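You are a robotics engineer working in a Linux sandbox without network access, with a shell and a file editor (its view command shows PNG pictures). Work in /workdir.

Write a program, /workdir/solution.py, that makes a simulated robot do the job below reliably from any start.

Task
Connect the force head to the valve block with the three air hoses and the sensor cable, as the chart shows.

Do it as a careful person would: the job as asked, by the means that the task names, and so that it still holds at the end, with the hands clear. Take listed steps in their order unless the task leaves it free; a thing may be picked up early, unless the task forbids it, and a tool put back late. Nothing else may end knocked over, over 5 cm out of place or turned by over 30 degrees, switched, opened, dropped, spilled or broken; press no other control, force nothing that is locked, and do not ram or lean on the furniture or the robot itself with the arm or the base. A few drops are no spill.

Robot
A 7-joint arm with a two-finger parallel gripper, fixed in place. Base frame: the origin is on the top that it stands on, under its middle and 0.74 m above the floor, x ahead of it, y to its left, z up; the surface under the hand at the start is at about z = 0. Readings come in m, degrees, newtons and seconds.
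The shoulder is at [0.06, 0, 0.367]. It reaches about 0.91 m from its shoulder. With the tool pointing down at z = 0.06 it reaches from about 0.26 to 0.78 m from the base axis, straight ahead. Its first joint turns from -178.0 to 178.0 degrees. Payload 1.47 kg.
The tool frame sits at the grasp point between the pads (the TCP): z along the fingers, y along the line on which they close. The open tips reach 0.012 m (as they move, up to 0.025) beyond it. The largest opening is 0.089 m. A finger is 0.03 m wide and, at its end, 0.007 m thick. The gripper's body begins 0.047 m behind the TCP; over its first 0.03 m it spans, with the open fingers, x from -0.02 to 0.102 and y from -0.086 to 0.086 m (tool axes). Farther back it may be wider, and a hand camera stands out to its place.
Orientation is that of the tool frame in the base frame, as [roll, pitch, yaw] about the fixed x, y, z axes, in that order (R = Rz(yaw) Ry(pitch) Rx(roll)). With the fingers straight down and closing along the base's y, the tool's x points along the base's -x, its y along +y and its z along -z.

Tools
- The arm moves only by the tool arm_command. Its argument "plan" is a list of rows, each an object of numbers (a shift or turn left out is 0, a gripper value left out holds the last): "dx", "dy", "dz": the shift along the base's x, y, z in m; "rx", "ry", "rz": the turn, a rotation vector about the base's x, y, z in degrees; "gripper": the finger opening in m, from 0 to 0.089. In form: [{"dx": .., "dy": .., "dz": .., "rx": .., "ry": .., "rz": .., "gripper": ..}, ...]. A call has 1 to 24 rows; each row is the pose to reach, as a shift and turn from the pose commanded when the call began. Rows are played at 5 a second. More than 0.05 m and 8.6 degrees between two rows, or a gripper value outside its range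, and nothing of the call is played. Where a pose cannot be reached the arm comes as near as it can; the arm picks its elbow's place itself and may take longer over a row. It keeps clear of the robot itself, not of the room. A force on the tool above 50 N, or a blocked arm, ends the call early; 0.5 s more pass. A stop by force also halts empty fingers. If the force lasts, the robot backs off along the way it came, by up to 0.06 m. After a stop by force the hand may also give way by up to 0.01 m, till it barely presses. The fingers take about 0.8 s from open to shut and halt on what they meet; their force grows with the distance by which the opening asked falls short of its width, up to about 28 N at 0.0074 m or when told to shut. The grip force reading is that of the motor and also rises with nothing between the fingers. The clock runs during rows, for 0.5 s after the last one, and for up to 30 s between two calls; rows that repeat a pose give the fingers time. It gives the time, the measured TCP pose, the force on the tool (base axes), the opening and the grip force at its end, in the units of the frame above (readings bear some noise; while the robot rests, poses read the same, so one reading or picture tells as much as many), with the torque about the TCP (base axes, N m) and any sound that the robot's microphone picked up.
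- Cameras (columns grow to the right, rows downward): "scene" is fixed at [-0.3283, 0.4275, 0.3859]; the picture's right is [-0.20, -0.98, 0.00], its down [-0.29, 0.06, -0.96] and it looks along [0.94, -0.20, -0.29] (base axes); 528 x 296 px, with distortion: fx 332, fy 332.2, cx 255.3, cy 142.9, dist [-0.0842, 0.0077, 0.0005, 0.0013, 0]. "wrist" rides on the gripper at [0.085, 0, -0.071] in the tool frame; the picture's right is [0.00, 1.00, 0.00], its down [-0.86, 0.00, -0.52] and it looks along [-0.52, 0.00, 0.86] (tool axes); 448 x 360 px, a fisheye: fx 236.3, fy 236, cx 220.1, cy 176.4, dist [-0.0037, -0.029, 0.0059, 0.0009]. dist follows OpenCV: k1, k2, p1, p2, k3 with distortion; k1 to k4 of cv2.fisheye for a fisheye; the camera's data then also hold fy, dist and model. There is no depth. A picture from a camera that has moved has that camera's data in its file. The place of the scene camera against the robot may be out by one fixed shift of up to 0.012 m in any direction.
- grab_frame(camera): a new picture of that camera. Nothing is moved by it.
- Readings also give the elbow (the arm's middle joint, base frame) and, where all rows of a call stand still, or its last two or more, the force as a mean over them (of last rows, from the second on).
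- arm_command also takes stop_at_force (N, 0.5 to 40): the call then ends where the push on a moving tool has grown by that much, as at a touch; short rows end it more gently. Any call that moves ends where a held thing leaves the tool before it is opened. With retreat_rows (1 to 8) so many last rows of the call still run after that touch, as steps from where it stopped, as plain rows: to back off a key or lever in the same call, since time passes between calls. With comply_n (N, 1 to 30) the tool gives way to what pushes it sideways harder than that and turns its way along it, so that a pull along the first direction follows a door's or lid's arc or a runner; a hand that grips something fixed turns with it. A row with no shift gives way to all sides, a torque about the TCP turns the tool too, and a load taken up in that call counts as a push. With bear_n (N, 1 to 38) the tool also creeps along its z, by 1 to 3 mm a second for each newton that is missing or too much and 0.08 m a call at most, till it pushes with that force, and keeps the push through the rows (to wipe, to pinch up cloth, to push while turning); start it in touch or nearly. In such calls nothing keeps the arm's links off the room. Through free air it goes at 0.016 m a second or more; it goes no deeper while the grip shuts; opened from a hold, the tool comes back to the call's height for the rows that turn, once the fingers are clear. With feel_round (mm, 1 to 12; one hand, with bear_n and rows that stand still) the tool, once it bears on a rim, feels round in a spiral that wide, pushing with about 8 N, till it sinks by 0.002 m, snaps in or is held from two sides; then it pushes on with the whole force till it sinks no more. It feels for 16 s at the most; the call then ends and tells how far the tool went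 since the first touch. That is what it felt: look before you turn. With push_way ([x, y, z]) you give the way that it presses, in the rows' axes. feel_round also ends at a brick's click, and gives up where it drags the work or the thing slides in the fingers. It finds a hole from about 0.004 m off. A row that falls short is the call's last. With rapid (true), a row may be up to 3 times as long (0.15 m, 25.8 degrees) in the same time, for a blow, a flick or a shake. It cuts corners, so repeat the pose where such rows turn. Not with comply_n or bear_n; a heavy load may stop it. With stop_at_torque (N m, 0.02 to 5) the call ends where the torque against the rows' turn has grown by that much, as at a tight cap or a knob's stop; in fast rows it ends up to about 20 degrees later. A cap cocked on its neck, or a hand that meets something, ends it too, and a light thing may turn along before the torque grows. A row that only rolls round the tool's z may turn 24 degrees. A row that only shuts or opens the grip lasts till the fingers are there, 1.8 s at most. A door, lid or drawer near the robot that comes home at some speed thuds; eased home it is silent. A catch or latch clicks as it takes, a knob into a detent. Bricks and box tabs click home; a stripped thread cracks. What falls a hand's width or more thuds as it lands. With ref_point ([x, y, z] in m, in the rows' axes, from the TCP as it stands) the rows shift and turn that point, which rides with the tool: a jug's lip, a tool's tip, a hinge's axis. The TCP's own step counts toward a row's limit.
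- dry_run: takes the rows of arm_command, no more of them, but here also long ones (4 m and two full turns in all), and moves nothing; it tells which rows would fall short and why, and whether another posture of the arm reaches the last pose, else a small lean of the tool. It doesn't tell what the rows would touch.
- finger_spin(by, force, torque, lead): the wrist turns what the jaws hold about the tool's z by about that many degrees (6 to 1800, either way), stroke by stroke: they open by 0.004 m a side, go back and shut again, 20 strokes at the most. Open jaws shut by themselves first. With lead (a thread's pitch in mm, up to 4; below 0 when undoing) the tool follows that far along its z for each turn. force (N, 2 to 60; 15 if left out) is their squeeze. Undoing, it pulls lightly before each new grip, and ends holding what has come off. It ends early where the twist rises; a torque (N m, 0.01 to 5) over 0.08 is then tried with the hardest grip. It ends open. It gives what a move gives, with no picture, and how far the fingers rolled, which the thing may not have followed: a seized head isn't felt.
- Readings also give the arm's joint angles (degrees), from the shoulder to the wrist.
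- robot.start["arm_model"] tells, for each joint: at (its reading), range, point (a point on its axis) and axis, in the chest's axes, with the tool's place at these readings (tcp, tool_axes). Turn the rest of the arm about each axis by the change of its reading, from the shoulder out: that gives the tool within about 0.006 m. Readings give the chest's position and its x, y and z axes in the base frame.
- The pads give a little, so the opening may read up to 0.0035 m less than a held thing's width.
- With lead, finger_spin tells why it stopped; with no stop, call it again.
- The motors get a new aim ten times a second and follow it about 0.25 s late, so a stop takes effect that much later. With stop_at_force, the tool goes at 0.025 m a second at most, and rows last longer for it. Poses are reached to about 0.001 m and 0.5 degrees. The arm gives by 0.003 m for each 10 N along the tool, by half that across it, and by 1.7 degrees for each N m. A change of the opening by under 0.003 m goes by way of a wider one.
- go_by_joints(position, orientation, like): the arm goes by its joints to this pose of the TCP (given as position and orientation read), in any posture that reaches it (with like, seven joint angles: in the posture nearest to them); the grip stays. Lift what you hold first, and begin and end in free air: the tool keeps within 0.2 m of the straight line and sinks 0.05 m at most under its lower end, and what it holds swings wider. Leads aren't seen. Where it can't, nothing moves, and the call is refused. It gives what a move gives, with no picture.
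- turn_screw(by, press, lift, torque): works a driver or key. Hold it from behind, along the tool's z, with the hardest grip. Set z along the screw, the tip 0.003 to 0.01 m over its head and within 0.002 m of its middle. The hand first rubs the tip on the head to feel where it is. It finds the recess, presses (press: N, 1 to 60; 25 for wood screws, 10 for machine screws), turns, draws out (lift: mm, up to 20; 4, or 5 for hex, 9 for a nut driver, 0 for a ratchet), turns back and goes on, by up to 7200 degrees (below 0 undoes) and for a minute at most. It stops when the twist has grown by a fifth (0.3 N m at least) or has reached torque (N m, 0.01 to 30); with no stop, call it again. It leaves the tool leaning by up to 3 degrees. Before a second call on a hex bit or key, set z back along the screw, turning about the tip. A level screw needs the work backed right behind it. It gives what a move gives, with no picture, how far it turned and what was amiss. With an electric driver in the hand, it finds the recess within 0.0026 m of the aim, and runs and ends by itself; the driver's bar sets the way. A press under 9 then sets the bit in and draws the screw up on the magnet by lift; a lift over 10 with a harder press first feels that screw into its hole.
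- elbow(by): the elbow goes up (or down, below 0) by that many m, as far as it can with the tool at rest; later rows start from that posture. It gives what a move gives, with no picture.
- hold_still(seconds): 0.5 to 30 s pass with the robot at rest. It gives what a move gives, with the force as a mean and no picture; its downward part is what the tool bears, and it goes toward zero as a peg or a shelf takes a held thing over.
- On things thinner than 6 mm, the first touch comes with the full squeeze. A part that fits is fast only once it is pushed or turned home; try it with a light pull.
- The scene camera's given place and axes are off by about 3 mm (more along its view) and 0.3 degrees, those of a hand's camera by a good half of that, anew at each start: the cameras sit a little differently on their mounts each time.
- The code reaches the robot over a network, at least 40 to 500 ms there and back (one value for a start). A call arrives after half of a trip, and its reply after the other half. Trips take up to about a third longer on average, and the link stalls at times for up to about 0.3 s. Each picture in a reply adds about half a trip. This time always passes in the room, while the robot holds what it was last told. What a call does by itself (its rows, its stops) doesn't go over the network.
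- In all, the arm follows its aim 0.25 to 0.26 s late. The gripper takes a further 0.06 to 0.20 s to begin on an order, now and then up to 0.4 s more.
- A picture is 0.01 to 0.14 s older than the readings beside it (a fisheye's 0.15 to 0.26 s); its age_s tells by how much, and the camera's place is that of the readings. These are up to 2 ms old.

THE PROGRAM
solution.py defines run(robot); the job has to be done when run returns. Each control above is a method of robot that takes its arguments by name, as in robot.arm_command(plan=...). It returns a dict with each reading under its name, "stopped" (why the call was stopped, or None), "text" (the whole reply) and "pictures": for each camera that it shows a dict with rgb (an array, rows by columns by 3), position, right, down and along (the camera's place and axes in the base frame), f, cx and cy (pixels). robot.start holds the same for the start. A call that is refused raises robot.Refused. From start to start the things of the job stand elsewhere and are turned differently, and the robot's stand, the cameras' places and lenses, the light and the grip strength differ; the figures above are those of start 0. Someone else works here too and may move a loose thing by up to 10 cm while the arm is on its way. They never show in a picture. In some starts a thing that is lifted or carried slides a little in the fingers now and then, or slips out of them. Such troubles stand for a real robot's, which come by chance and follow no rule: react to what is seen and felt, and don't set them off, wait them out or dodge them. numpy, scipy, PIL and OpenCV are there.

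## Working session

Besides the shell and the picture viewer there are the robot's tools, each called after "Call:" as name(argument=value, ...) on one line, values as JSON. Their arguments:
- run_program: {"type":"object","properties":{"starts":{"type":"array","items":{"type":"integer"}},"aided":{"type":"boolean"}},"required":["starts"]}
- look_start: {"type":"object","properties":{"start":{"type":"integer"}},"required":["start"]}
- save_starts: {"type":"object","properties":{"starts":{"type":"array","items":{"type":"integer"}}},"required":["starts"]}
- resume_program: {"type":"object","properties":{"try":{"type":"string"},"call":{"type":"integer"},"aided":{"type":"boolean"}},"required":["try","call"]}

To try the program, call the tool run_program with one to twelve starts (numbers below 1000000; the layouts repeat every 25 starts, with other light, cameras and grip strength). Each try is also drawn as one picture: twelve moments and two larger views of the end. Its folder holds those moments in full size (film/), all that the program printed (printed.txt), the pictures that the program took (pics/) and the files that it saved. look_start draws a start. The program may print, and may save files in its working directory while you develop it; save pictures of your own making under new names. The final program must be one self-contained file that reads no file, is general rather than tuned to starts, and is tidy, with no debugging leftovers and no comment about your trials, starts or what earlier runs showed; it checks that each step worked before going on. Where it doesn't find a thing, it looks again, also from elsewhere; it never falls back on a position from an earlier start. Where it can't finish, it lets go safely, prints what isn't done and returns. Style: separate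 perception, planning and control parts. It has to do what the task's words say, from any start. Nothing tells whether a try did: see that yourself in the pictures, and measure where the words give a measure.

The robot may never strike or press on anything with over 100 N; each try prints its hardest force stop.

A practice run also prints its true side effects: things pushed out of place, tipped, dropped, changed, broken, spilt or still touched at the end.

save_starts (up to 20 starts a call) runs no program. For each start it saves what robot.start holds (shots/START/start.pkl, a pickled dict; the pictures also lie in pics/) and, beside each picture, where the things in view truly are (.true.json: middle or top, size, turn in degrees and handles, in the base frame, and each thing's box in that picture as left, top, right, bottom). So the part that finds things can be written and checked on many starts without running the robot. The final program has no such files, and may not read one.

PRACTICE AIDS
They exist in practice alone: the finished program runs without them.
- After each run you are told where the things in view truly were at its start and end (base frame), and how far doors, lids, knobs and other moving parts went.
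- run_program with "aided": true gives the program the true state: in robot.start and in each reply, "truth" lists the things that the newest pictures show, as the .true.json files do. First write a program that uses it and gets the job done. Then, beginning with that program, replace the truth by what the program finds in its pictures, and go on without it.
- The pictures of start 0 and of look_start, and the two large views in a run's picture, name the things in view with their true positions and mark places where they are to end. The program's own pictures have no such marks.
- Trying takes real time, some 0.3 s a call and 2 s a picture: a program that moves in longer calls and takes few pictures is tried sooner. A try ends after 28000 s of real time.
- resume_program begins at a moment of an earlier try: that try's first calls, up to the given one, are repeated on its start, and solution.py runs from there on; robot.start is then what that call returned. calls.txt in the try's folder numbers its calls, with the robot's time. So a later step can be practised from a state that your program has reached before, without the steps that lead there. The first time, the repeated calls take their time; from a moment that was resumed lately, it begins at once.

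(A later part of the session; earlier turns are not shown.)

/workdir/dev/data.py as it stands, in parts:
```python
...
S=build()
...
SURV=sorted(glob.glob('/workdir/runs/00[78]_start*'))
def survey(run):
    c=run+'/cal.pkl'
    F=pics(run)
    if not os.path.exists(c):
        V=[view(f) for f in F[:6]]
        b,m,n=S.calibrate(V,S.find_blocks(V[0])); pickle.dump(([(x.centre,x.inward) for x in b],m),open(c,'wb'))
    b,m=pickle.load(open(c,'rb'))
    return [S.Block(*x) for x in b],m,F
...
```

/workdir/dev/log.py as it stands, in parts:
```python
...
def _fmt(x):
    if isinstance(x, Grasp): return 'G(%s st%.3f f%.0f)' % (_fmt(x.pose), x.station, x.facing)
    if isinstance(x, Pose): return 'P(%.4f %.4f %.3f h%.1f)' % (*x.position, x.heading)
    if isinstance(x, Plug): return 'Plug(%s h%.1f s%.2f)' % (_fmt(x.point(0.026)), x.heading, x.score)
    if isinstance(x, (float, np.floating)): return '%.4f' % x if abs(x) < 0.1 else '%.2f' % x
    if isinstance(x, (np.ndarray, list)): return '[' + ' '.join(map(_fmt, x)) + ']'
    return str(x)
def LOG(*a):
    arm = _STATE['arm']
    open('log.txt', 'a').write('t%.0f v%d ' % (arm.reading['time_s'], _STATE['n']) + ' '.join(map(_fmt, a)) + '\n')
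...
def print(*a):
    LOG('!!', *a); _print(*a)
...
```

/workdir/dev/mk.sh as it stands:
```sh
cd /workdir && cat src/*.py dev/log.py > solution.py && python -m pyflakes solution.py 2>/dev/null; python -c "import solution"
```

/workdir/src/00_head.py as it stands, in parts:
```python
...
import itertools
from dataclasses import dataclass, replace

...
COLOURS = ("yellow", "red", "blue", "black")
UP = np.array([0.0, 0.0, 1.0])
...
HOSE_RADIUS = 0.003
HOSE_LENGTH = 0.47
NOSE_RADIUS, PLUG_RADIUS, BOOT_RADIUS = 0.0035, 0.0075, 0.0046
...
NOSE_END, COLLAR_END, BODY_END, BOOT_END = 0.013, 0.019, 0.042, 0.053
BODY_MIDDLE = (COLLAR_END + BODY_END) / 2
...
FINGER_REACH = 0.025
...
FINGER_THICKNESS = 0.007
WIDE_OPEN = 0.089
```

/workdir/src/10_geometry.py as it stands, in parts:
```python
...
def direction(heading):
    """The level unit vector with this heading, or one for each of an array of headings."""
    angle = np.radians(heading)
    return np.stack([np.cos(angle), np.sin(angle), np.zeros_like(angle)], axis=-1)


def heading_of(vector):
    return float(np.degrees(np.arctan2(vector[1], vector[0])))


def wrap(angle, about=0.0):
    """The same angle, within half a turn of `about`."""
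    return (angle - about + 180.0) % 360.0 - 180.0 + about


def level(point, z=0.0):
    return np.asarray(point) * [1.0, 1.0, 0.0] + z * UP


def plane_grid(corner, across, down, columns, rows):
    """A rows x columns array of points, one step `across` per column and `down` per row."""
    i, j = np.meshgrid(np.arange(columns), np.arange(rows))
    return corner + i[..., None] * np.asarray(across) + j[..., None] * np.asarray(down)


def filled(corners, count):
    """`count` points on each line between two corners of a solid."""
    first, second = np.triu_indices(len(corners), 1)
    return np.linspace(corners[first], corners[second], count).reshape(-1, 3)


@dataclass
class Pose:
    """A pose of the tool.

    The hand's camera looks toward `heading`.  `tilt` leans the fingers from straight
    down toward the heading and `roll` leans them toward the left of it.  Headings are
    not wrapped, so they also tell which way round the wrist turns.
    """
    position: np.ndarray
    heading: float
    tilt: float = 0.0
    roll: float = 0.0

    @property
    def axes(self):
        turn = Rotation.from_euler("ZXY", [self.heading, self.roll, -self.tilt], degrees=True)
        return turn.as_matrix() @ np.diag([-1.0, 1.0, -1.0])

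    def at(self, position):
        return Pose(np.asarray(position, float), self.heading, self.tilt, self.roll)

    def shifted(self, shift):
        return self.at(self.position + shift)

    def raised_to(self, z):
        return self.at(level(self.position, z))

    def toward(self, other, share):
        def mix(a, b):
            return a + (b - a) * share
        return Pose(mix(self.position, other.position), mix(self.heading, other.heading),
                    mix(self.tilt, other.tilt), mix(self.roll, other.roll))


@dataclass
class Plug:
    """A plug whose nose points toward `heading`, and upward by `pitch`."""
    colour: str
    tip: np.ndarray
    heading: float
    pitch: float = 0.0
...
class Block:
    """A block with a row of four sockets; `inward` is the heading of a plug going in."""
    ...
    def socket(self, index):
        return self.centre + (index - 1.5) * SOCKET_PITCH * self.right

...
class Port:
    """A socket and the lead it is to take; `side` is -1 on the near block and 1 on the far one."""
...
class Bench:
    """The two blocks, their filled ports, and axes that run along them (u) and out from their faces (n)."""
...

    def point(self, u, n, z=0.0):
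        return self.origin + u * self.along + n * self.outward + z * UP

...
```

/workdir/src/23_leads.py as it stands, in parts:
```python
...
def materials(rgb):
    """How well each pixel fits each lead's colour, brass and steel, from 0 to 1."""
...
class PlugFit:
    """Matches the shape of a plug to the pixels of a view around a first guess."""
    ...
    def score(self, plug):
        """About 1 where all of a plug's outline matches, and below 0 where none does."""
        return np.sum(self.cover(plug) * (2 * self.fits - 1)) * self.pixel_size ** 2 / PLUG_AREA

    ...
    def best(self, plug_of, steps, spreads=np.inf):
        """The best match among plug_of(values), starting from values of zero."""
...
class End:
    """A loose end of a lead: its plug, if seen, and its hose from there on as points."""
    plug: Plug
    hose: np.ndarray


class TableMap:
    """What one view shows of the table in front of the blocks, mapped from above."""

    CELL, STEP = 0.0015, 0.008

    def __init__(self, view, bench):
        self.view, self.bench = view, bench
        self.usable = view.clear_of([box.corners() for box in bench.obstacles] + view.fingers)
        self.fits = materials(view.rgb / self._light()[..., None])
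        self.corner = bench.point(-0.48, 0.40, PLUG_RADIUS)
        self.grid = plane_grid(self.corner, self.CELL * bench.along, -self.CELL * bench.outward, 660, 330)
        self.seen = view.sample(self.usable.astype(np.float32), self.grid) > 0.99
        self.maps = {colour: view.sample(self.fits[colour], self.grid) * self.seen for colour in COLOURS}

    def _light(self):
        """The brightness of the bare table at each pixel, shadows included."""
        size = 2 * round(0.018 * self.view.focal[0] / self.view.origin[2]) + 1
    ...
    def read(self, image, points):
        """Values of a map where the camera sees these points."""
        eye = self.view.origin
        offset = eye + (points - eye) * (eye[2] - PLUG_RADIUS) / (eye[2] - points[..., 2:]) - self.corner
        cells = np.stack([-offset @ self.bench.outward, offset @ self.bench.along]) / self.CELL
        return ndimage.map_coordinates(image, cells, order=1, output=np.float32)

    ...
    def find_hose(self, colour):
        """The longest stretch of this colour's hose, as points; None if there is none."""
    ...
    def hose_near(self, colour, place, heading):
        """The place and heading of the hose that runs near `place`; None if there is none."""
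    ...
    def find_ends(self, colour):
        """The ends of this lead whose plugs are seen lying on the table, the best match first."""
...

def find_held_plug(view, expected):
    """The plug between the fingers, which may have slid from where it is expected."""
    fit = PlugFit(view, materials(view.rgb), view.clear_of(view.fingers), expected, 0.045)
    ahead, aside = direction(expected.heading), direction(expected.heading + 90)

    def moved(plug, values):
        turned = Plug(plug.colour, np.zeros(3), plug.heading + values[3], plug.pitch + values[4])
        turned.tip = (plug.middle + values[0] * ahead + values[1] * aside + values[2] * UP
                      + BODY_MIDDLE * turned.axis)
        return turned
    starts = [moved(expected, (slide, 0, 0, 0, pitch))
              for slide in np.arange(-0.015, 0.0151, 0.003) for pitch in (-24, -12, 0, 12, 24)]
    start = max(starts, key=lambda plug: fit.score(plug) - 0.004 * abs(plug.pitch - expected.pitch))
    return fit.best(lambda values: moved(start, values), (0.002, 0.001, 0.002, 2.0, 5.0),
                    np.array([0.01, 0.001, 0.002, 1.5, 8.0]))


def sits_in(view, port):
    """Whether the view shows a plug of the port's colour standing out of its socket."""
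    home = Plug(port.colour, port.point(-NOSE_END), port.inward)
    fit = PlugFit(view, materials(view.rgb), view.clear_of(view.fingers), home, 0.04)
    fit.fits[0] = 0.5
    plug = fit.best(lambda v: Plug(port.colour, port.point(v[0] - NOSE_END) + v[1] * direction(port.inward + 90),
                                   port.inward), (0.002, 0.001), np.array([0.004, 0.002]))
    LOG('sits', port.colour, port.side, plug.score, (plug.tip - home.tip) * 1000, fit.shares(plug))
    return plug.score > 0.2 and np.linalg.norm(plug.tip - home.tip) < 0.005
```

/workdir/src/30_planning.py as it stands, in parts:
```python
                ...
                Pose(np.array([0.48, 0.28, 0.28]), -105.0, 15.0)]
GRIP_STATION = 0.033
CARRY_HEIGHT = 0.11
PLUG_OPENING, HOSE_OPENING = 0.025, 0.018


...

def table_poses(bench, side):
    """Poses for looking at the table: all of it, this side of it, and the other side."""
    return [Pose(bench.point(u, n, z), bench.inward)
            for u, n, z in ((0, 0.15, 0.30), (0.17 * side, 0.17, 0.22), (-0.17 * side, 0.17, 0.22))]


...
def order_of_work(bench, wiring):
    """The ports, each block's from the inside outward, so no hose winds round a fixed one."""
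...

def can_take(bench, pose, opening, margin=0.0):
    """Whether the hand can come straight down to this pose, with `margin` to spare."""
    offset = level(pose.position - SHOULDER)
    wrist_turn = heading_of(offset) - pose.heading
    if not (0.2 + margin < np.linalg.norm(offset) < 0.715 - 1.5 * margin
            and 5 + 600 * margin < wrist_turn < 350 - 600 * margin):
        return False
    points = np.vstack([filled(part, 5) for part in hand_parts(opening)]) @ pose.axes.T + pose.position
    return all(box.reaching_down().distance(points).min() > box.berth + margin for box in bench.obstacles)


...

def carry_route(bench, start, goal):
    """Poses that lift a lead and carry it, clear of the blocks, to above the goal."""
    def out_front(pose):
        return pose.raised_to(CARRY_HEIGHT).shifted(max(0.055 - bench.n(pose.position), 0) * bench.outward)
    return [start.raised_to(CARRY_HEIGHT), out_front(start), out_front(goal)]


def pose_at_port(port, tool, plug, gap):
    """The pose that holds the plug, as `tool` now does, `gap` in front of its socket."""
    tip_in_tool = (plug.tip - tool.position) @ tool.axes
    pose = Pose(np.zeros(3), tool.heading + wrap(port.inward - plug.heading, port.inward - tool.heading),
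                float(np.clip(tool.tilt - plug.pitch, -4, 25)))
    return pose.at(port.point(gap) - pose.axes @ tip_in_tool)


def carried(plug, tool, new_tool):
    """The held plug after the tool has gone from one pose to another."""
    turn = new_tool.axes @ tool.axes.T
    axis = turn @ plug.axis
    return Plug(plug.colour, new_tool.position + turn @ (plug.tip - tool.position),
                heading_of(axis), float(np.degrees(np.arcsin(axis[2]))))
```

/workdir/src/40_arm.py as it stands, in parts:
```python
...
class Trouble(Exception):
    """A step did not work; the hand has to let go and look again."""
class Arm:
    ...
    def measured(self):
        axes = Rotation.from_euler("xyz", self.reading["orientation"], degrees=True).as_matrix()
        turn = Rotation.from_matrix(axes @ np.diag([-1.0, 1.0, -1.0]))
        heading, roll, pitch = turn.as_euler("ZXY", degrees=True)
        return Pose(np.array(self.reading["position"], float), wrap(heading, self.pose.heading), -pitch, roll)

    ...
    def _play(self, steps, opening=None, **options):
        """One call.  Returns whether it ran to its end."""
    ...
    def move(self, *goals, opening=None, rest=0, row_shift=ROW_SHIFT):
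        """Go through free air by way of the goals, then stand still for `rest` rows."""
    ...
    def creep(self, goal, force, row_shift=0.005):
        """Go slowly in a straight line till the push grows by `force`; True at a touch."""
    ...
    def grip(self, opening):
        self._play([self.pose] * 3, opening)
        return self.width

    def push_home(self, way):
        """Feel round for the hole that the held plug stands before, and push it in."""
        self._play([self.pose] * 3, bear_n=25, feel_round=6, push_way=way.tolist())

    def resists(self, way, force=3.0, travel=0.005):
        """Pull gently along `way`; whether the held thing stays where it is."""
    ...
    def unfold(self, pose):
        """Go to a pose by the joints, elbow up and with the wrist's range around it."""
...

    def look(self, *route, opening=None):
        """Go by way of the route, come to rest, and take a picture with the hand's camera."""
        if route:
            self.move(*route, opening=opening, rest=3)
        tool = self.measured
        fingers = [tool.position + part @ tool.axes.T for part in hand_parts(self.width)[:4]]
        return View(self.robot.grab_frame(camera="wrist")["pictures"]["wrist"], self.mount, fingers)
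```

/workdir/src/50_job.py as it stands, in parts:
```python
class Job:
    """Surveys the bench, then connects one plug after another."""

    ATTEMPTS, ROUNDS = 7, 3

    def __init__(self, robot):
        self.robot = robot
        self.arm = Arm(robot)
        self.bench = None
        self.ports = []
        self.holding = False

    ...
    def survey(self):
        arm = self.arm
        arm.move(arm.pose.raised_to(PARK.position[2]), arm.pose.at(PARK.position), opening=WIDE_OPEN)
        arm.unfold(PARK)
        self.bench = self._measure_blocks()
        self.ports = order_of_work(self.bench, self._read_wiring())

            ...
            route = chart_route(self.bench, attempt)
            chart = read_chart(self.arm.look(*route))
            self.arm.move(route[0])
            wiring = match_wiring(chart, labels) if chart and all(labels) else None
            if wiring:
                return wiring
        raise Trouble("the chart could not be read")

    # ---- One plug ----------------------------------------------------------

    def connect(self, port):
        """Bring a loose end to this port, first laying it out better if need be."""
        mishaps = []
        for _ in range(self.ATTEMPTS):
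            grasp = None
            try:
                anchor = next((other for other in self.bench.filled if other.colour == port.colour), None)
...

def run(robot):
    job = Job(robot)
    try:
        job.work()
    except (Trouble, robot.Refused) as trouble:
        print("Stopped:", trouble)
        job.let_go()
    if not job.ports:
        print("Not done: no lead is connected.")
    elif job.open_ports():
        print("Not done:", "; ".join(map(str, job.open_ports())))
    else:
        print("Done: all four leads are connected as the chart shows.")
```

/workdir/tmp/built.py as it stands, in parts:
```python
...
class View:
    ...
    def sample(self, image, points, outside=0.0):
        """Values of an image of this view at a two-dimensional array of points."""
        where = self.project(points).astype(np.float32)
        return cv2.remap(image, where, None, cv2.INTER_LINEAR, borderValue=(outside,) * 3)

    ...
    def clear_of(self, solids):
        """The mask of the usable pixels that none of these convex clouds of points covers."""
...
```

View /workdir/tmp/m.png

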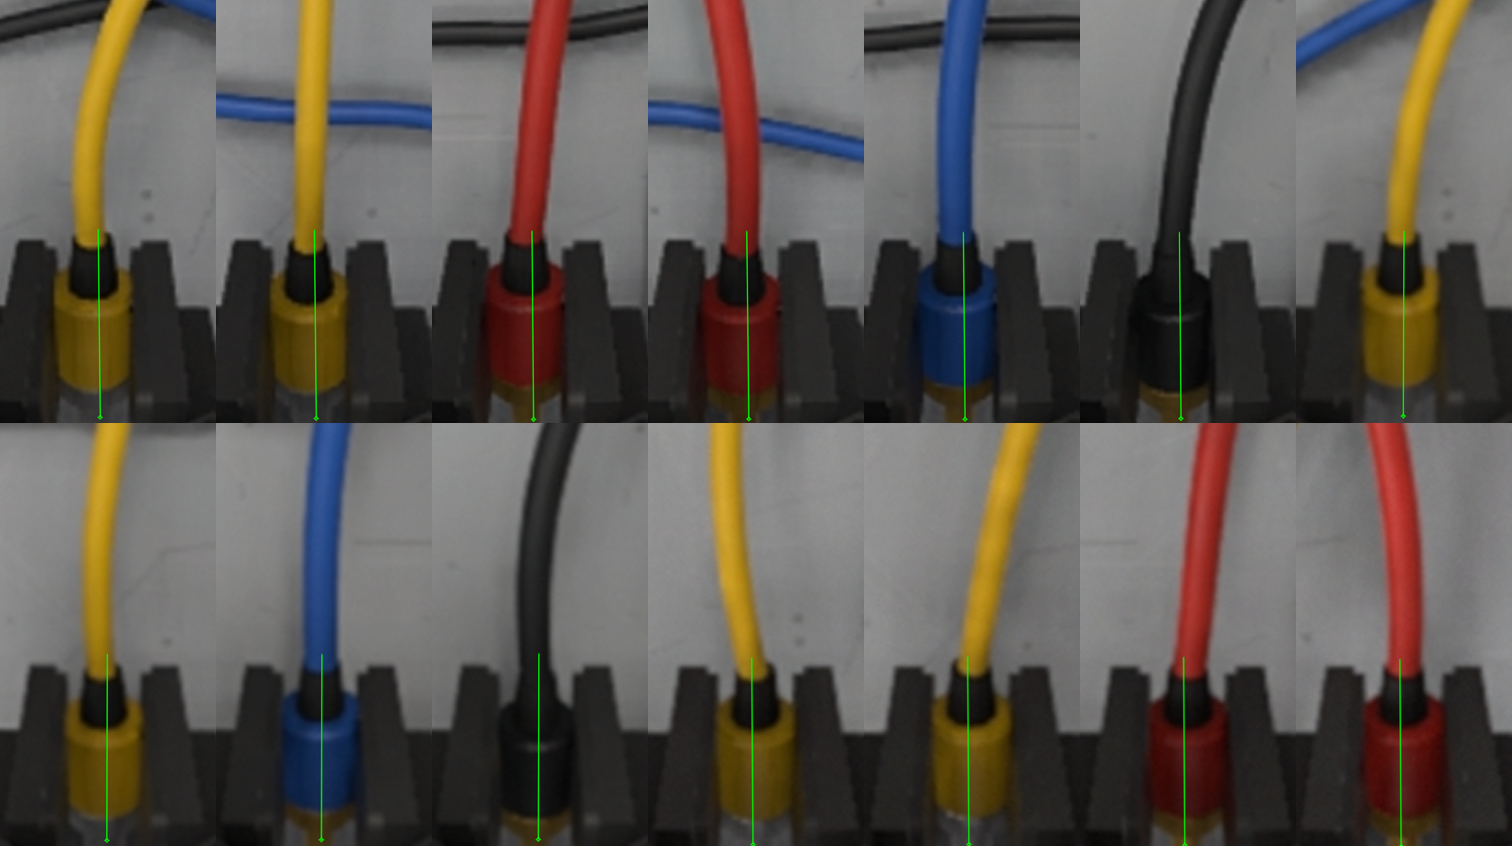

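```bash
cd /workdir && cp -r src src_v1 && python - <<'E'
import re
def sub(f,a,b,n=1):
    s=open(f).read(); assert s.count(a)>=1,(f,a); open(f,'w').write(s.replace(a,b,n))
g='src/10_geometry.py'
sub(g,'''def plane_grid(''','''def turned(vectors, angles):
    """Level vectors, turned about the vertical."""
    return vectors[..., :1] * direction(angles) + vectors[..., 1:2] * direction(angles + 90)


def plane_grid(''')
sub(g,'''    def point(self, u, n, z=0.0):''','''    def anchor(self, port):
        """The other port of this port's lead, if that one is filled."""
        return next((other for other in self.filled if other.colour == port.colour), None)

    def hose_height(self, colour, places):
        """How high a lead would be at these places, as it sinks from its sockets to the table."""
        return np.max([np.full(places.shape[:-1], PLUG_RADIUS)] + [
            np.interp(np.linalg.norm(level(places - port.mouth), axis=-1), (0.07, 0.22), (port.mouth[2], 0))
            for port in self.filled if port.colour == colour], axis=0)

    def point(self, u, n, z=0.0):''')
l='src/23_leads.py'
sub(l,'''        self.maps = {colour: view.sample(self.fits[colour], self.grid) * self.seen for colour in COLOURS}
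''','''        self.maps = {colour: view.sample(self.fits[colour] * self.usable,
                                         level(self.grid, bench.hose_height(colour, self.grid)[..., None]))
                     for colour in COLOURS}
''')
sub(l,'''    plug: Plug
    hose: np.ndarray

''','''    plug: Plug
    hose: np.ndarray

    @property
    def heading(self):
        return self.plug.heading if self.plug else heading_of(self.hose[0] - self.hose[3])

    @property
    def middle(self):
        """Where the plug is, or else where it should be."""
        return self.plug.middle if self.plug else self.hose[0] + (BOOT_END - BODY_MIDDLE) * direction(self.heading)

    @property
    def course(self):
        """Points all along the lead; what is not seen of it is taken to run straight on."""
        unseen = max(HOSE_LENGTH - TableMap.STEP * (len(self.hose) - 1), 0) + BOOT_END
        onward = direction(heading_of(self.hose[-1] - self.hose[-12:][0]))
        return np.vstack([self.middle, self.hose, self.hose[-1] + unseen * onward])

''')
s=open(l).read()
a=s.index('def find_held_plug'); b=s.index('def sits_in')
s=s[:a]+'''def plug_between_fingers(view, expected, on_table):
    """The plug between the fingers, which may have slid and tipped from where it is expected.

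    One view does not tell how far off it is: it is taken to have slid along the table if it
    lies there, and otherwise across the line of sight.
    """
    fit = PlugFit(view, materials(view.rgb), view.clear_of(view.fingers), expected, 0.05)
    aside = direction(expected.heading + 90)
    way = np.cross(aside, UP if on_table else view.origin - expected.middle)
    way /= np.linalg.norm(way)

    def moved(slide, pitch, sideways=0.0, turn=0.0):
        plug = Plug(expected.colour, np.zeros(3), expected.heading + turn, pitch)
        plug.tip = expected.middle + slide * way + sideways * aside + BODY_MIDDLE * plug.axis
        return plug
    slide, pitch = max(itertools.product(np.linspace(-0.018, 0.018, 25), range(-30, 31, 6)), key=lambda guess:
                       fit.score(moved(*guess)) - 2 * abs(guess[0]) - 0.006 * abs(guess[1] - expected.pitch))
    return fit.best(lambda v: moved(slide + v[0], pitch, v[1], v[2]), (0.001, 0.001, 2.0),
                    np.array([0.01, 0.003, 6.0] if on_table else [0.01, 0.001, 1.5]))


'''+s[b:]
open(l,'w').write(s)

p='src/30_planning.py'
s=open(p).read()
s=s.replace('''GRIP_STATION = 0.033
CARRY_HEIGHT = 0.11
PLUG_OPENING, HOSE_OPENING = 0.025, 0.018
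''','''GRIP_STATION = 0.035
RUN_INS = (0.0, -0.008, 0.01, 0.02, 0.03, 0.04, 0.05, 0.06)
CARRY_HEIGHT, TRAVEL_HEIGHT = 0.11, 0.18
PLUG_OPENING, HOSE_OPENING = 0.024, 0.018
SAFE_OUT, FARTHEST_OUT = 0.21, 0.28
''')
a=s.index('def table_poses'); b=s.index('def can_take')
s=s[:a]+'''def table_poses(bench, side, attempt=0):
    """Poses for looking at the table: this side of it, all of it, and the other side."""
    aside = (0.0, 0.04, -0.04)[attempt % 3]
    return [Pose(bench.point(u + aside * side, n + abs(aside), z), bench.inward)
            for u, n, z in ((0.16 * side, 0.17, 0.22), (0, 0.15, 0.30), (-0.16 * side, 0.17, 0.22))]


def inspection_poses(block):
    return [Pose(level(block.centre + out * block.outward + aside * block.right, 0.17), block.inward)
            for out, aside in ((0.04, 0.0), (0.08, 0.04), (0.08, -0.04))]


def ports_of(bench, wiring):
    return [Port(colour, side, block.socket(wiring[colour][k]), block.inward)
            for k, (side, block) in enumerate(zip((-1, 1), bench.blocks)) for colour in COLOURS]


'''+s[b:]
a=s.index('@dataclass\nclass Grasp'); b=s.index('def carry_route')
s=s[:a]+'''@dataclass
class Grasp:
    """A grip on a lead, `station` behind its tip; the lead runs to its tip along `facing`.

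    The fingers land `run_in` nearer the tip and slide back along the table, which sweeps
    off any other lead that crosses there.
    """
    pose: Pose
    facing: float
    station: float
    run_in: float = 0.0

    @property
    def on_plug(self):
        return self.station < BOOT_END

    @property
    def opening(self):
        return PLUG_OPENING if self.on_plug else HOSE_OPENING

    @property
    def landing(self):
        return self.pose.shifted(self.run_in * direction(self.facing))

    def has_room(self, bench, margin=0.0):
        return bench.n(self.pose.position) < FARTHEST_OUT + 0.01 - margin and all(
            can_take(bench, pose, self.opening, margin) for pose in (self.pose, self.landing))

    def crowding(self, table, clutter):
        """The share of the fingers' landing places that other leads take up."""
        asides = np.linspace((PLUG_RADIUS if self.on_plug else HOSE_RADIUS) + 0.003,
                             self.opening / 2 + FINGER_THICKNESS, 6)
        offsets = np.array([(x, side * y, 0) for x in np.linspace(-0.018, 0.018, 15)
                            for y in asides for side in (-1, 1)]) @ self.pose.axes.T
        return table.read(clutter, level(self.landing.position + offsets, HOSE_RADIUS)).mean()

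    def cost(self, table, clutter):
        if self.on_plug:
            effort = 0.15 + 6 * abs(self.run_in) if self.run_in else 0.0
        else:
            effort = 1.0 + 6 * self.station + 0.1 * (self.pose.heading != self.facing)
        return effort + 30 * self.crowding(table, clutter)


@dataclass
class Record:
    """What has been tried for one port: where grips failed, and where its plug was laid."""
    failed: list = field(default_factory=list)
    laid: list = field(default_factory=list)
    attempts: int = 0


@dataclass
class Sighting:
    """The loose end that belongs in a port, and the map in which it was found."""
    port: Port
    end: End
    table: TableMap


@dataclass
class Step:
    """One thing to do for a port: a grip, and where to lay the lead if it is a grip on its hose."""
    port: Port
    grasp: Grasp
    rest: Grasp = None
    plug_place: np.ndarray = None


def natural_heading(port, heading):
    """The heading of a loose end, counted so that turning it to its port leaves no loop."""
    return wrap(heading, port.inward + 90 * port.side)


def sight(port, table):
    """The sighting of this port's loose end; None if the map does not show its lead."""
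    anchor, ends = table.bench.anchor(port), table.find_ends(port.colour)
    if len(ends) == 1 and not anchor:
        ends.append(End(None, ends[0].hose[::-1]))
    elif not ends:
        hose = table.find_hose(port.colour)
        if hose is None:
            return None
        ends = [End(None, hose), End(None, hose[::-1])]
    return Sighting(port, max(ends, key=lambda end: np.linalg.norm(end.hose[0] - anchor.mouth) if anchor
                              else port.side * table.bench.u(end.hose[0])), table)


def plug_grasps(plug, port):
    heading = natural_heading(port, plug.heading)
    pose = Pose(level(plug.point(GRIP_STATION), FINGER_REACH), heading)
    return [Grasp(pose, heading, GRIP_STATION, run_in) for run_in in RUN_INS]


def hose_grasps(hose, port):
    """Grips all along a hose, with the hand either way round."""
    for k in range(3, min(len(hose) - 2, 48)):
        facing = natural_heading(port, heading_of(hose[k - 2] - hose[k + 2]))
        for flip in (0, -180, 180):
            yield Grasp(Pose(level(hose[k], FINGER_REACH), facing + flip), facing, BOOT_END + k * TableMap.STEP)


def seen_again(grasp, table, port):
    """The same grip as a closer view shows it; None if the lead has gone or there is no room."""
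    place, grasps = grasp.pose.position, []
    if grasp.on_plug:
        grasps = [seen for end in table.find_ends(port.colour) for seen in plug_grasps(end.plug, port)]
    elif found := table.hose_near(port.colour, place, grasp.pose.heading):
        pose = Pose(level(found[0], FINGER_REACH), found[1])
        grasps = [Grasp(pose, grasp.facing + pose.heading - grasp.pose.heading, grasp.station)]
    clutter = table.clutter(port.colour)
    return min((seen for seen in grasps if np.linalg.norm(seen.pose.position - place) < 0.05
                and abs(seen.facing - grasp.facing) < 40 and seen.has_room(table.bench, -0.003)),
               key=lambda seen: seen.cost(table, clutter), default=None)


def relaying(grasp, sighting, record):
    """The step that lays a lead, held by its hose, so that its plug is easy to take; or None.

    The hoses are stiff: the whole lead follows the hand, and pushes on the others.  So the move
    is kept short, and must not send a loose lead toward the table's edge.
    """
    port, end, table = sighting.port, sighting.end, sighting.table
    bench, held = table.bench, level(grasp.pose.position)
    u, n, turns = (values.ravel() for values in np.meshgrid(
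        np.arange(-0.345, 0.346, 0.015), np.arange(0.07, 0.251, 0.015), np.arange(-120, 121, 15)))
    plugs = bench.point(u[:, None], n[:, None], HOSE_RADIUS)
    places = plugs + turned(held - end.middle, turns)
    facings = grasp.facing + wrap(end.heading - grasp.facing) + turns
    slants = port.side * (facings - port.inward)
    allowed = (slants > 15) & (slants < 120) & (bench.n(places) > 0.05) & (bench.n(places) < FARTHEST_OUT)
    clutter = table.clutter(port.colour, blur=0.014)
    costs = (12 * table.read(clutter, plugs) + 4 * table.read(clutter, places)
             + 4 * np.linalg.norm(level(places - held), axis=1) + 3 * np.maximum(bench.n(places - held + bench.origin), 0)
             + np.abs(turns) / 200 + np.abs(slants - 75) / 400
             + sum(np.linalg.norm(level(plugs - spot), axis=1) < 0.03 for spot in record.failed + record.laid))
    margin = 0.015 + 0.15 * max(grasp.station - 0.1, 0) + 0.008 * len(record.laid)
    if anchor := bench.anchor(port):
        free_length = HOSE_LENGTH - (grasp.station - BOOT_END)
        allowed &= np.linalg.norm(places - anchor.point(BOOT_END - NOSE_END), axis=1) < free_length - 0.04
        costs += 3 * np.maximum(bench.n(places) - 0.17, 0)
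        margin += 0.01
    else:
        course = end.course[::-6]
        outermost = bench.n(places[:, None] + turned(course - held, 0.6 * turns[:, None])).max(1)
        costs += 30 * np.maximum(outermost - max(bench.n(course).max(), SAFE_OUT), 0)
    for k in np.flatnonzero(allowed)[np.argsort(costs[allowed])]:
        rest = Grasp(Pose(level(places[k], FINGER_REACH), grasp.pose.heading + turns[k]),
                     grasp.facing + turns[k], grasp.station)
        if (can_take(bench, Pose(level(plugs[k], FINGER_REACH), facings[k]), PLUG_OPENING, min(margin, 0.04))
                and rest.has_room(bench)):
            return Step(port, grasp, rest, plugs[k])
    return None


def step_for(sighting, record):
    """The easiest step for a loose end, and how much other leads are in its plug's way; or None."""
    port, end, table = sighting.port, sighting.end, sighting.table
    clutter = table.clutter(port.colour)

    def cost(grasp):
        return grasp.cost(table, clutter) + 2 * sum(
            np.linalg.norm(level(grasp.pose.position - spot)) < 0.02 for spot in record.failed)
    direct = [grasp for grasp in plug_grasps(end.plug, port) if grasp.has_room(table.bench)] if end.plug else []
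    for grasp in sorted([*direct, *hose_grasps(end.hose, port)], key=cost):
        if grasp.has_room(table.bench):
            if step := Step(port, grasp) if grasp.on_plug else relaying(grasp, sighting, record):
                return step, min((min(cost(grasp), 1.2) for grasp in direct), default=0.0)
    return None


def hindrance(port, other, bench):
    """How much a hose coming out of this port would be in the way of another loose end."""
    u = bench.u(port.mouth)
    corners = [bench.point(u - port.side * inward, n) for inward, n in ((0, 0.02), (0, 0.12), (0.04, 0.19), (0.13, 0.23))]
    arch = np.vstack([np.linspace(first, second, 10) for first, second in zip(corners, corners[1:])])
    under = np.linalg.norm(level(other.end.course[:, None] - arch), axis=-1).min(1) < 0.03
    if under[0]:
        return 0.9
    return 0.45 * (under.any() and abs(bench.u(other.port.mouth)) < abs(u))


def next_step(sightings, records):
    """The step to do next on one block; None if there is none.

    The block is filled from the inside outward, unless that would bury another plug, another
    lead is in the way, or a loose lead lies near the table's edge.
    """
    choices = []
    for sighting in sightings:
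        port, bench = sighting.port, sighting.table.bench
        if found := step_for(sighting, records[port]):
            step, cost = found
            cost += abs(bench.u(port.mouth)) + 0.3 * len(records[port].failed) + sum(
                hindrance(port, other, bench) for other in sightings if other is not sighting)
            if not bench.anchor(port):
                cost -= 12 * np.clip(bench.n(sighting.end.course).max() - SAFE_OUT - 0.02, 0, 0.12)
            LOG('   option', port.colour, cost, found[1], sighting.end.plug, step.grasp, step.rest)
            choices.append((cost, step))
    return min(choices, key=lambda choice: choice[0])[1] if choices else None


'''+s[b:]
s=s.replace("float(np.clip(tool.tilt - plug.pitch, -4, 25)))","float(np.clip(tool.tilt - plug.pitch, -8, 20)))")
open(p,'w').write(s)
sub('src/00_head.py','from dataclasses import dataclass, replace','from dataclasses import dataclass, field, replace')

a='src/40_arm.py'
sub(a,'''    def look(self, *route, opening=None):''','''    def centre_elbow(self):
        """Undo the elbow's drift to one side, which would shorten the reach toward the base."""
        if abs(self.reading["joint angles"][2]) > 10:
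            self.unfold(self.pose)

    def look(self, *route, opening=None):''')

j='src/50_job.py'
s=open(j).read()
s=s.replace("    ATTEMPTS, ROUNDS = 7, 3","    ATTEMPTS, ROUNDS = 8, 3").replace("order_of_work(","ports_of(")
a=s.index('    # ---- One plug'); b=s.index('def run(robot)')
s=s[:a]+'''    # ---- One block ---------------------------------------------------------

    def fill_block(self, side):
        """Look at the table, do one step, and so on till this block's ports are filled."""
        records = {port: Record() for port in self.open_ports() if port.side == side}
        fruitless = 0
        while ports := [port for port in self.open_ports()
                        if port.side == side and records[port].attempts < self.ATTEMPTS]:
            step = next_step(self._find_ends(ports, fruitless), records)
            if step:
                self._try(step, records[step.port])
            elif (fruitless := fruitless + 1) == 3:
                return

    def _find_ends(self, ports, attempt):
        """Sightings of these ports' loose ends, from as many views as it takes."""
        sightings = {}
        for count, pose in enumerate(table_poses(self.bench, ports[0].side, attempt)):
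            unsure = [port for port in ports if port not in sightings or (count < 2 and not sightings[port].end.plug)]
            if unsure:
                table = TableMap(self._look_from(pose), self.bench)
                for port in unsure:
                    sighting = sight(port, table)
                    if sighting and (sighting.end.plug or port not in sightings):
                        sightings[port] = sighting
        return list(sightings.values())

    def _look_from(self, pose):
        arm = self.arm
        view = arm.look(arm.pose.raised_to(max(arm.pose.position[2], TRAVEL_HEIGHT)), pose, opening=WIDE_OPEN)
        if pose.position[2] > TRAVEL_HEIGHT:
            arm.centre_elbow()
        return view

    def _try(self, step, record):
        record.attempts += 1
        LOG('plan', step.port.colour, step.port.side, step.grasp, step.rest)
        try:
            grasp = self._aim_at(step.grasp, step.port, len(record.failed))
            self._come_down(grasp)
            if step.rest:
                self._relay(grasp, step.rest)
                record.laid.append(step.plug_place)
            else:
                self._plug_in(self._take_plug(step.port.colour), step.port)
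                self.bench.filled.add(step.port)
        except (Trouble, self.robot.Refused) as trouble:
            print(f"Trouble with {step.port}: {trouble}.")
            record.failed.append(step.grasp.pose.position)
        self.let_go()

    # ---- One step ----------------------------------------------------------

    def _aim_at(self, grasp, port, failures):
        """Look from above a grip till the hand stands right over it.  Returns the grip as seen."""
        for _ in range(3):
            table = TableMap(self.arm.look(grasp.pose.raised_to(0.15), opening=grasp.opening), self.bench)
            before, grasp = grasp, seen_again(grasp, table, port)
            LOG('seen', grasp, grasp and grasp.crowding(table, table.clutter(port.colour)), self.arm.reading['joint angles'])
            if not grasp:
                raise Trouble("it cannot be taken where it was seen")
            if (np.linalg.norm(grasp.pose.position - before.pose.position) < 0.006
                    and abs(grasp.facing - before.facing) < 12):
                break
        if grasp.crowding(table, table.clutter(port.colour)) > 0.05 + 0.03 * failures:
            raise Trouble("another lead is in the way")
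        return grasp

    def _come_down(self, grasp):
        """Set the open fingers on the table, astride the lead."""
        arm, landing = self.arm, grasp.landing
        arm.move(landing.raised_to(CARRY_HEIGHT), landing.shifted(0.025 * UP))
        if not arm.creep(landing.shifted(0.005 * UP), 5):
            arm.creep(landing.shifted(-0.003 * UP), 3, row_shift=0.0015)
        height = arm.measured.position[2]
        LOG('down', arm.measured.position, arm.force)
        if height > FINGER_REACH + (0.004 if grasp.on_plug else 0.0025):
            raise Trouble("the fingers came down on something")
        arm.move(landing.raised_to(height + 0.0007), rest=1)
        if grasp.run_in and arm.creep(grasp.pose.raised_to(height + 0.0007), 8):
            raise Trouble("the fingers caught on something")

    def _close(self, least, most):
        width = self.arm.grip(0.0)
        LOG('grip', self.arm.measured.position, width)
        self.holding = least < width < most
        if not self.holding:
            raise Trouble("the fingers did not close on it alone")

    def _relay(self, grasp, rest):
        """Take the hose, carry it to its resting place and lay it out, plug first."""
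        self._close(0.0015, 0.0075)
        beyond = rest.pose.shifted(0.02 * direction(rest.facing))
        self.arm.move(*carry_route(self.bench, self.arm.pose, beyond), row_shift=0.02)
        self.arm.move(rest.pose.shifted(0.02 * UP), row_shift=0.015)
        self._set_down()

    def _take_plug(self, colour):
        """Close the fingers on the right part of the plug between them.  Returns it as held."""
        arm = self.arm
        view, tool = arm.look(arm.pose), arm.measured
        ahead = direction(tool.heading)
        expected = Plug(colour, level(tool.position, PLUG_RADIUS) + GRIP_STATION * ahead, tool.heading)
        plug = plug_between_fingers(view, expected, on_table=True)
        LOG('astride', (plug.tip - expected.tip) @ ahead * 1000, plug.pitch, plug.score)
        if plug.score < 0.1:
            plug = expected
        slide = (plug.middle - expected.middle) @ ahead
        if abs(slide) > 0.002 and can_take(self.bench, arm.pose.shifted(slide * ahead), PLUG_OPENING, -0.003):
            arm.move(arm.pose.shifted(slide * ahead), row_shift=0.005)
        self._close(0.012, 0.0172)
        held = Plug(colour, np.zeros(3), tool.heading, plug.pitch)
        return replace(held, tip=expected.middle + slide * ahead + BODY_MIDDLE * held.axis)

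    def _plug_in(self, plug, port):
        """Carry the held plug to its port, push it home and try whether it holds."""
        arm, inward, tool = self.arm, direction(port.inward), self.arm.measured
        ready = pose_at_port(port, tool, plug, 0.022)
        arm.move(*carry_route(self.bench, arm.pose, ready), row_shift=0.025)
        view = arm.look(ready)
        expected, tool = carried(plug, tool, arm.measured), arm.measured
        plug = plug_between_fingers(view, expected, on_table=False)
        LOG('held', (plug.tip - expected.tip) * 1000, plug.pitch, plug.heading - expected.heading, plug.score, arm.width, arm.reading['joint angles'])
        if arm.width < 0.012 or plug.score < 0.1:
            raise Trouble("the plug has slipped in the fingers")
        arm.move(pose_at_port(port, tool, plug, 0.012))
        for _ in range(2):
            arm.creep(pose_at_port(port, tool, plug, 0.001), 3, row_shift=0.003)
            clicked = arm.push_home(inward)
            depth = (carried(plug, tool, arm.measured).tip - port.mouth) @ inward
            LOG('pushed', depth, arm.reading.get('heard'), arm.reading.get('the tool went since the first touch'), arm.force, arm.reading['stopped'])
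            deep = clicked or depth > NOSE_END - 0.002
            if (deep and arm.resists(-inward)) or arm.creep(arm.pose.shifted(-max(depth + 0.004, 0.004) * inward), 8, 0.002):
                self.holding = False
                return
        raise Trouble("the plug did not latch")

    def _set_down(self):
        self.arm.creep(self.arm.pose.raised_to(FINGER_REACH + 0.004), 4)
        self.holding = False

    def let_go(self):
        """Set down what the hand still holds, open it and lift it clear."""
        arm = self.arm
        if self.holding and arm.width > 0.001:
            out = max(0.11 - self.bench.n(arm.pose.position), 0) * self.bench.outward
            if not arm.creep(arm.pose.shifted(out), 6):
                self._set_down()
        self.holding = False
        if arm.pose.position[2] < 0.14:
            arm.grip(min(max(arm.width, PLUG_OPENING), WIDE_OPEN))
            try:
                arm.move(arm.pose.raised_to(0.16), row_shift=0.02)
            except Trouble:
                arm.creep(arm.pose.raised_to(0.16).shifted(0.03 * self.bench.outward), 15)

    # ---- The whole job -----------------------------------------------------

    def inspect(self):
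        """Look at every plug in its socket, and forget those that no view shows there."""
        for side, block in zip((-1, 1), self.bench.blocks):
            doubtful = {port for port in self.bench.filled if port.side == side}
            for pose in inspection_poses(block):
                if doubtful:
                    view = self._look_from(pose)
                    doubtful = {port for port in doubtful if not sits_in(view, port)}
            self.bench.filled -= doubtful

    def open_ports(self):
        return [port for port in self.ports if port not in self.bench.filled]

    def work(self):
        """All near ends go in first, so that no lead can be pushed off the table afterward."""
        self.survey()
        for _ in range(self.ROUNDS):
            self.fill_block(-1)
            self.fill_block(1)
            self.inspect()
            if not self.open_ports():
                break
        self.arm.move(self.arm.pose.raised_to(TRAVEL_HEIGHT), table_poses(self.bench, 0)[1])


'''+s[b:]
s=s.replace("def _relay(self, grasp, rest):","def _relay(self, rest):").replace("self._relay(grasp, step.rest)","self._relay(step.rest)")
open(j,'w').write(s)
sub('src/40_arm.py','''        """Feel round for the hole that the held plug stands before, and push it in."""
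        self._play([self.pose] * 3, bear_n=25, feel_round=6, push_way=way.tolist())
''','''        """Feel round for the hole that the held plug stands before, and push it in; True at a click."""
        self._play([self.pose] * 3, bear_n=25, feel_round=6, push_way=way.tolist())
        return any(sound in str(self.reading.get("heard")) for sound in ("snap", "click"))
''')
sub('dev/log.py',"'G(%s st%.3f f%.0f)' % (_fmt(x.pose), x.station, x.facing)","'G(%s st%.3f f%.0f r%.0f)' % (_fmt(x.pose), x.station, x.facing, x.run_in*1000)")
sub('dev/log.py',"'P(%.4f %.4f %.3f h%.1f)' % (*x.position, x.heading)","'%.3f %.3f %.3f h%.0f' % (*x.position, x.heading)")
E
cat > dev/t_plan.py <<'E'
from data import *
import time
W={'yellow':[0,3],'red':[1,2],'blue':[2,0],'black':[3,1]}
def f(x):
    if isinstance(x,S.Grasp): return 'G(u%.3f n%.3f h%.0f st%.3f r%.0f)'%(bench.u(x.pose.position),bench.n(x.pose.position),x.pose.heading,x.station,x.run_in*1e3)
    if isinstance(x,S.Plug): return 'P(u%.2f n%.2f h%.0f)'%(bench.u(x.middle),bench.n(x.middle),x.heading)
    return '%.2f'%x if isinstance(x,float) else str(x)
S.LOG=lambda *a: print(*map(f,a))
ims=[]
for run in SURV:
    b,m,F=survey(run); bench=S.Bench([S.Block(S.level(x.centre,0.055),x.inward) for x in b])
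    v=view(F[7],m); M=S.TableMap(v,bench); t0=time.time()
    ports=[p for p in S.ports_of(bench,W) if p.side<0]
    st=S.next_step([s for s in (S.sight(p,M) for p in ports) if s],{p:S.Record() for p in ports})
    print(run[-10:],'->',st.port.colour,st.plug_place is not None and (round(bench.u(st.plug_place),3),round(bench.n(st.plug_place),3)),round(time.time()-t0,1))
E
sh dev/mk.sh; python dev/t_plan.py
```

```text
   option yellow 0.58 0.5116752 P(u-0.15 n0.14 h-165) G(u-0.141 n0.145 h-165 st0.035 r60) None
   option red 0.04 0.00 P(u-0.31 n0.14 h-169) G(u-0.270 n0.154 h-164 st0.077 r0) G(u-0.225 n0.141 h-164 st0.077 r0)
   option blue 2.41 0.00 P(u-0.15 n0.06 h-153) G(u-0.109 n0.081 h-152 st0.077 r0) G(u-0.195 n0.095 h-167 st0.077 r0)
   option black 0.98 0.33 P(u-0.16 n0.12 h178) G(u-0.153 n0.125 h-182 st0.035 r30) None
07_start15 -> red (np.float64(-0.27), np.float64(0.13)) 2.0
   option yellow 0.07 0.00 P(u-0.24 n0.03 h-119) G(u0.120 n0.114 h-121 st0.405 r0) G(u0.223 n0.119 h-136 st0.405 r0)
   option red -0.01 0.0 P(u-0.16 n0.28 h-144) G(u-0.155 n0.277 h-144 st0.035 r0) None
   option blue 1.06 6.919056e-12 P(u-0.17 n0.23 h-147) G(u-0.167 n0.227 h-147 st0.035 r0) None
   option black 1.10 0.0 P(u-0.20 n0.09 h-134) G(u-0.194 n0.087 h-134 st0.035 r0) None
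007_start8 -> red False 1.3
   option yellow 0.07 0.00 P(u-0.17 n0.07 h-166) G(u-0.126 n0.079 h-169 st0.077 r0) G(u-0.134 n0.098 h-184 st0.077 r0)
   option red 0.56 0.0 P(u-0.17 n0.19 h-177) G(u-0.165 n0.187 h-177 st0.035 r0) None
   option blue 1.51 0.00 P(u-0.35 n0.13 h180) G(u-0.284 n0.133 h-178 st0.093 r0) G(u-0.193 n0.129 h-178 st0.093 r0)
   option black 2.45 0.00 P(u-0.31 n0.01 h-175) G(u-0.002 n0.033 h-179 st0.341 r0) G(u0.056 n0.090 h-209 st0.341 r0)
08_start10 -> yellow (np.float64(-0.18), np.float64(0.1)) 2.0
   option red 1.01 6.8960293e-10 P(u-0.15 n0.12 h-141) G(u-0.143 n0.122 h-141 st0.035 r0) None
   option blue 1.06 0.00016702633 P(u-0.17 n0.20 h-142) G(u-0.164 n0.201 h-142 st0.035 r0) None
   option black 1.10 0.00 P(u-0.24 n0.06 h-129) G(u-0.087 n0.074 h-132 st0.189 r0) G(u-0.038 n0.092 h-147 st0.189 r0)
08_start11 -> red False 2.1
   option yellow 0.07 0.0 P(u-0.14 n0.08 h179) G(u-0.140 n0.076 h-181 st0.035 r0) None
   option red 0.35 0.00 P(u-0.31 n0.10 h-161) G(u-0.266 n0.120 h-157 st0.077 r0) G(u-0.212 n0.117 h-157 st0.077 r0)
   option blue 0.84 0.00 P(u-0.32 n0.18 h166) G(u-0.264 n0.165 h-193 st0.093 r0) G(u-0.263 n0.186 h-208 st0.093 r0)
   option black 1.10 0.00 P(u-0.23 n0.05 h173) G(u-0.002 n0.036 h-175 st0.261 r0) G(u0.049 n0.097 h-175 st0.261 r0)
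08_start13 -> yellow False 1.6
   option yellow 0.07 0.00 P(u-0.16 n0.04 h-175) G(u-0.014 n0.048 h-171 st0.181 r0) G(u0.027 n0.098 h-186 st0.181 r0)
   option red 0.11 0.00 P(u-0.33 n0.19 h-175) G(u-0.279 n0.196 h-169 st0.077 r0) G(u-0.224 n0.182 h-169 st0.077 r0)
   option blue 1.51 0.00 P(u-0.37 n0.12 h171) G(u-0.270 n0.110 h-185 st0.133 r0) G(u-0.154 n0.114 h-170 st0.133 r0)
   option black 1.10 0.0 P(u-0.17 n0.18 h178) G(u-0.165 n0.180 h-182 st0.035 r0) None
08_start14 -> yellow (np.float64(-0.12), np.float64(0.13)) 2.6
   option yellow 0.07 0.00 None G(u-0.034 n0.043 h-89 st0.101 r0) G(u-0.022 n0.112 h-194 st0.101 r0)
   option red 0.11 1.6805224e-09 P(u-0.32 n0.21 h171) G(u-0.320 n0.210 h-189 st0.035 r0) None
   option blue 0.36 4.3828245e-06 P(u-0.29 n0.25 h173) G(u-0.281 n0.250 h-187 st0.035 r0) None
   option black 1.10 0.00 P(u-0.29 n0.12 h170) G(u-0.249 n0.112 h-189 st0.077 r0) G(u-0.209 n0.106 h-189 st0.077 r0)
08_start18 -> yellow (np.float64(-0.09), np.float64(0.13)) 1.2
   option yellow 0.07 0.00 P(u-0.16 n0.07 h-172) G(u-0.115 n0.079 h-172 st0.077 r0) G(u-0.074 n0.095 h-187 st0.077 r0)
   option red 0.21 0.00022642706 P(u-0.32 n0.26 h168) G(u-0.319 n0.259 h-192 st0.035 r0) None
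   option blue 1.51 0.00 P(u-0.34 n0.16 h176) G(u-0.279 n0.159 h-179 st0.093 r0) G(u-0.226 n0.186 h-194 st0.093 r0)
   option black 1.10 0.0 P(u-0.21 n0.13 h-177) G(u-0.204 n0.131 h-177 st0.035 r0) None
08_start19 -> yellow (np.float64(-0.12), np.float64(0.1)) 2.8
   option yellow 0.97 1.9769455e-09 P(u-0.25 n0.15 h170) G(u-0.249 n0.148 h-190 st0.035 r0) None
   option red 1.04 1.8311461e-09 P(u-0.32 n0.26 h176) G(u-0.319 n0.261 h-184 st0.035 r0) None
   option blue 0.61 2.8125742e-12 P(u-0.17 n0.19 h158) G(u-0.163 n0.190 h-202 st0.035 r0) None
   option black 1.55 0.00 P(u-0.10 n0.05 h-132) G(u-0.069 n0.081 h-134 st0.077 r0) G(u-0.210 n0.098 h-164 st0.077 r0)
08_start23 -> blue False 1.6
   option yellow 0.07 0.00 P(u-0.15 n0.04 h-170) G(u-0.014 n0.060 h-168 st0.165 r0) G(u-0.010 n0.065 h-198 st0.165 r0)
   option red 0.45 1.9520391e-10 P(u-0.18 n0.24 h172) G(u-0.176 n0.239 h-188 st0.035 r0) None
   option blue 1.41 1.2524161e-09 P(u-0.25 n0.21 h180) G(u-0.249 n0.207 h-180 st0.035 r0) None
   option black 1.10 0.00 P(u-0.31 n0.08 h-177) G(u-0.260 n0.079 h-175 st0.077 r0) G(u-0.209 n0.087 h-175 st0.077 r0)
008_start9 -> yellow (np.float64(-0.135), np.float64(0.115)) 2.5
```

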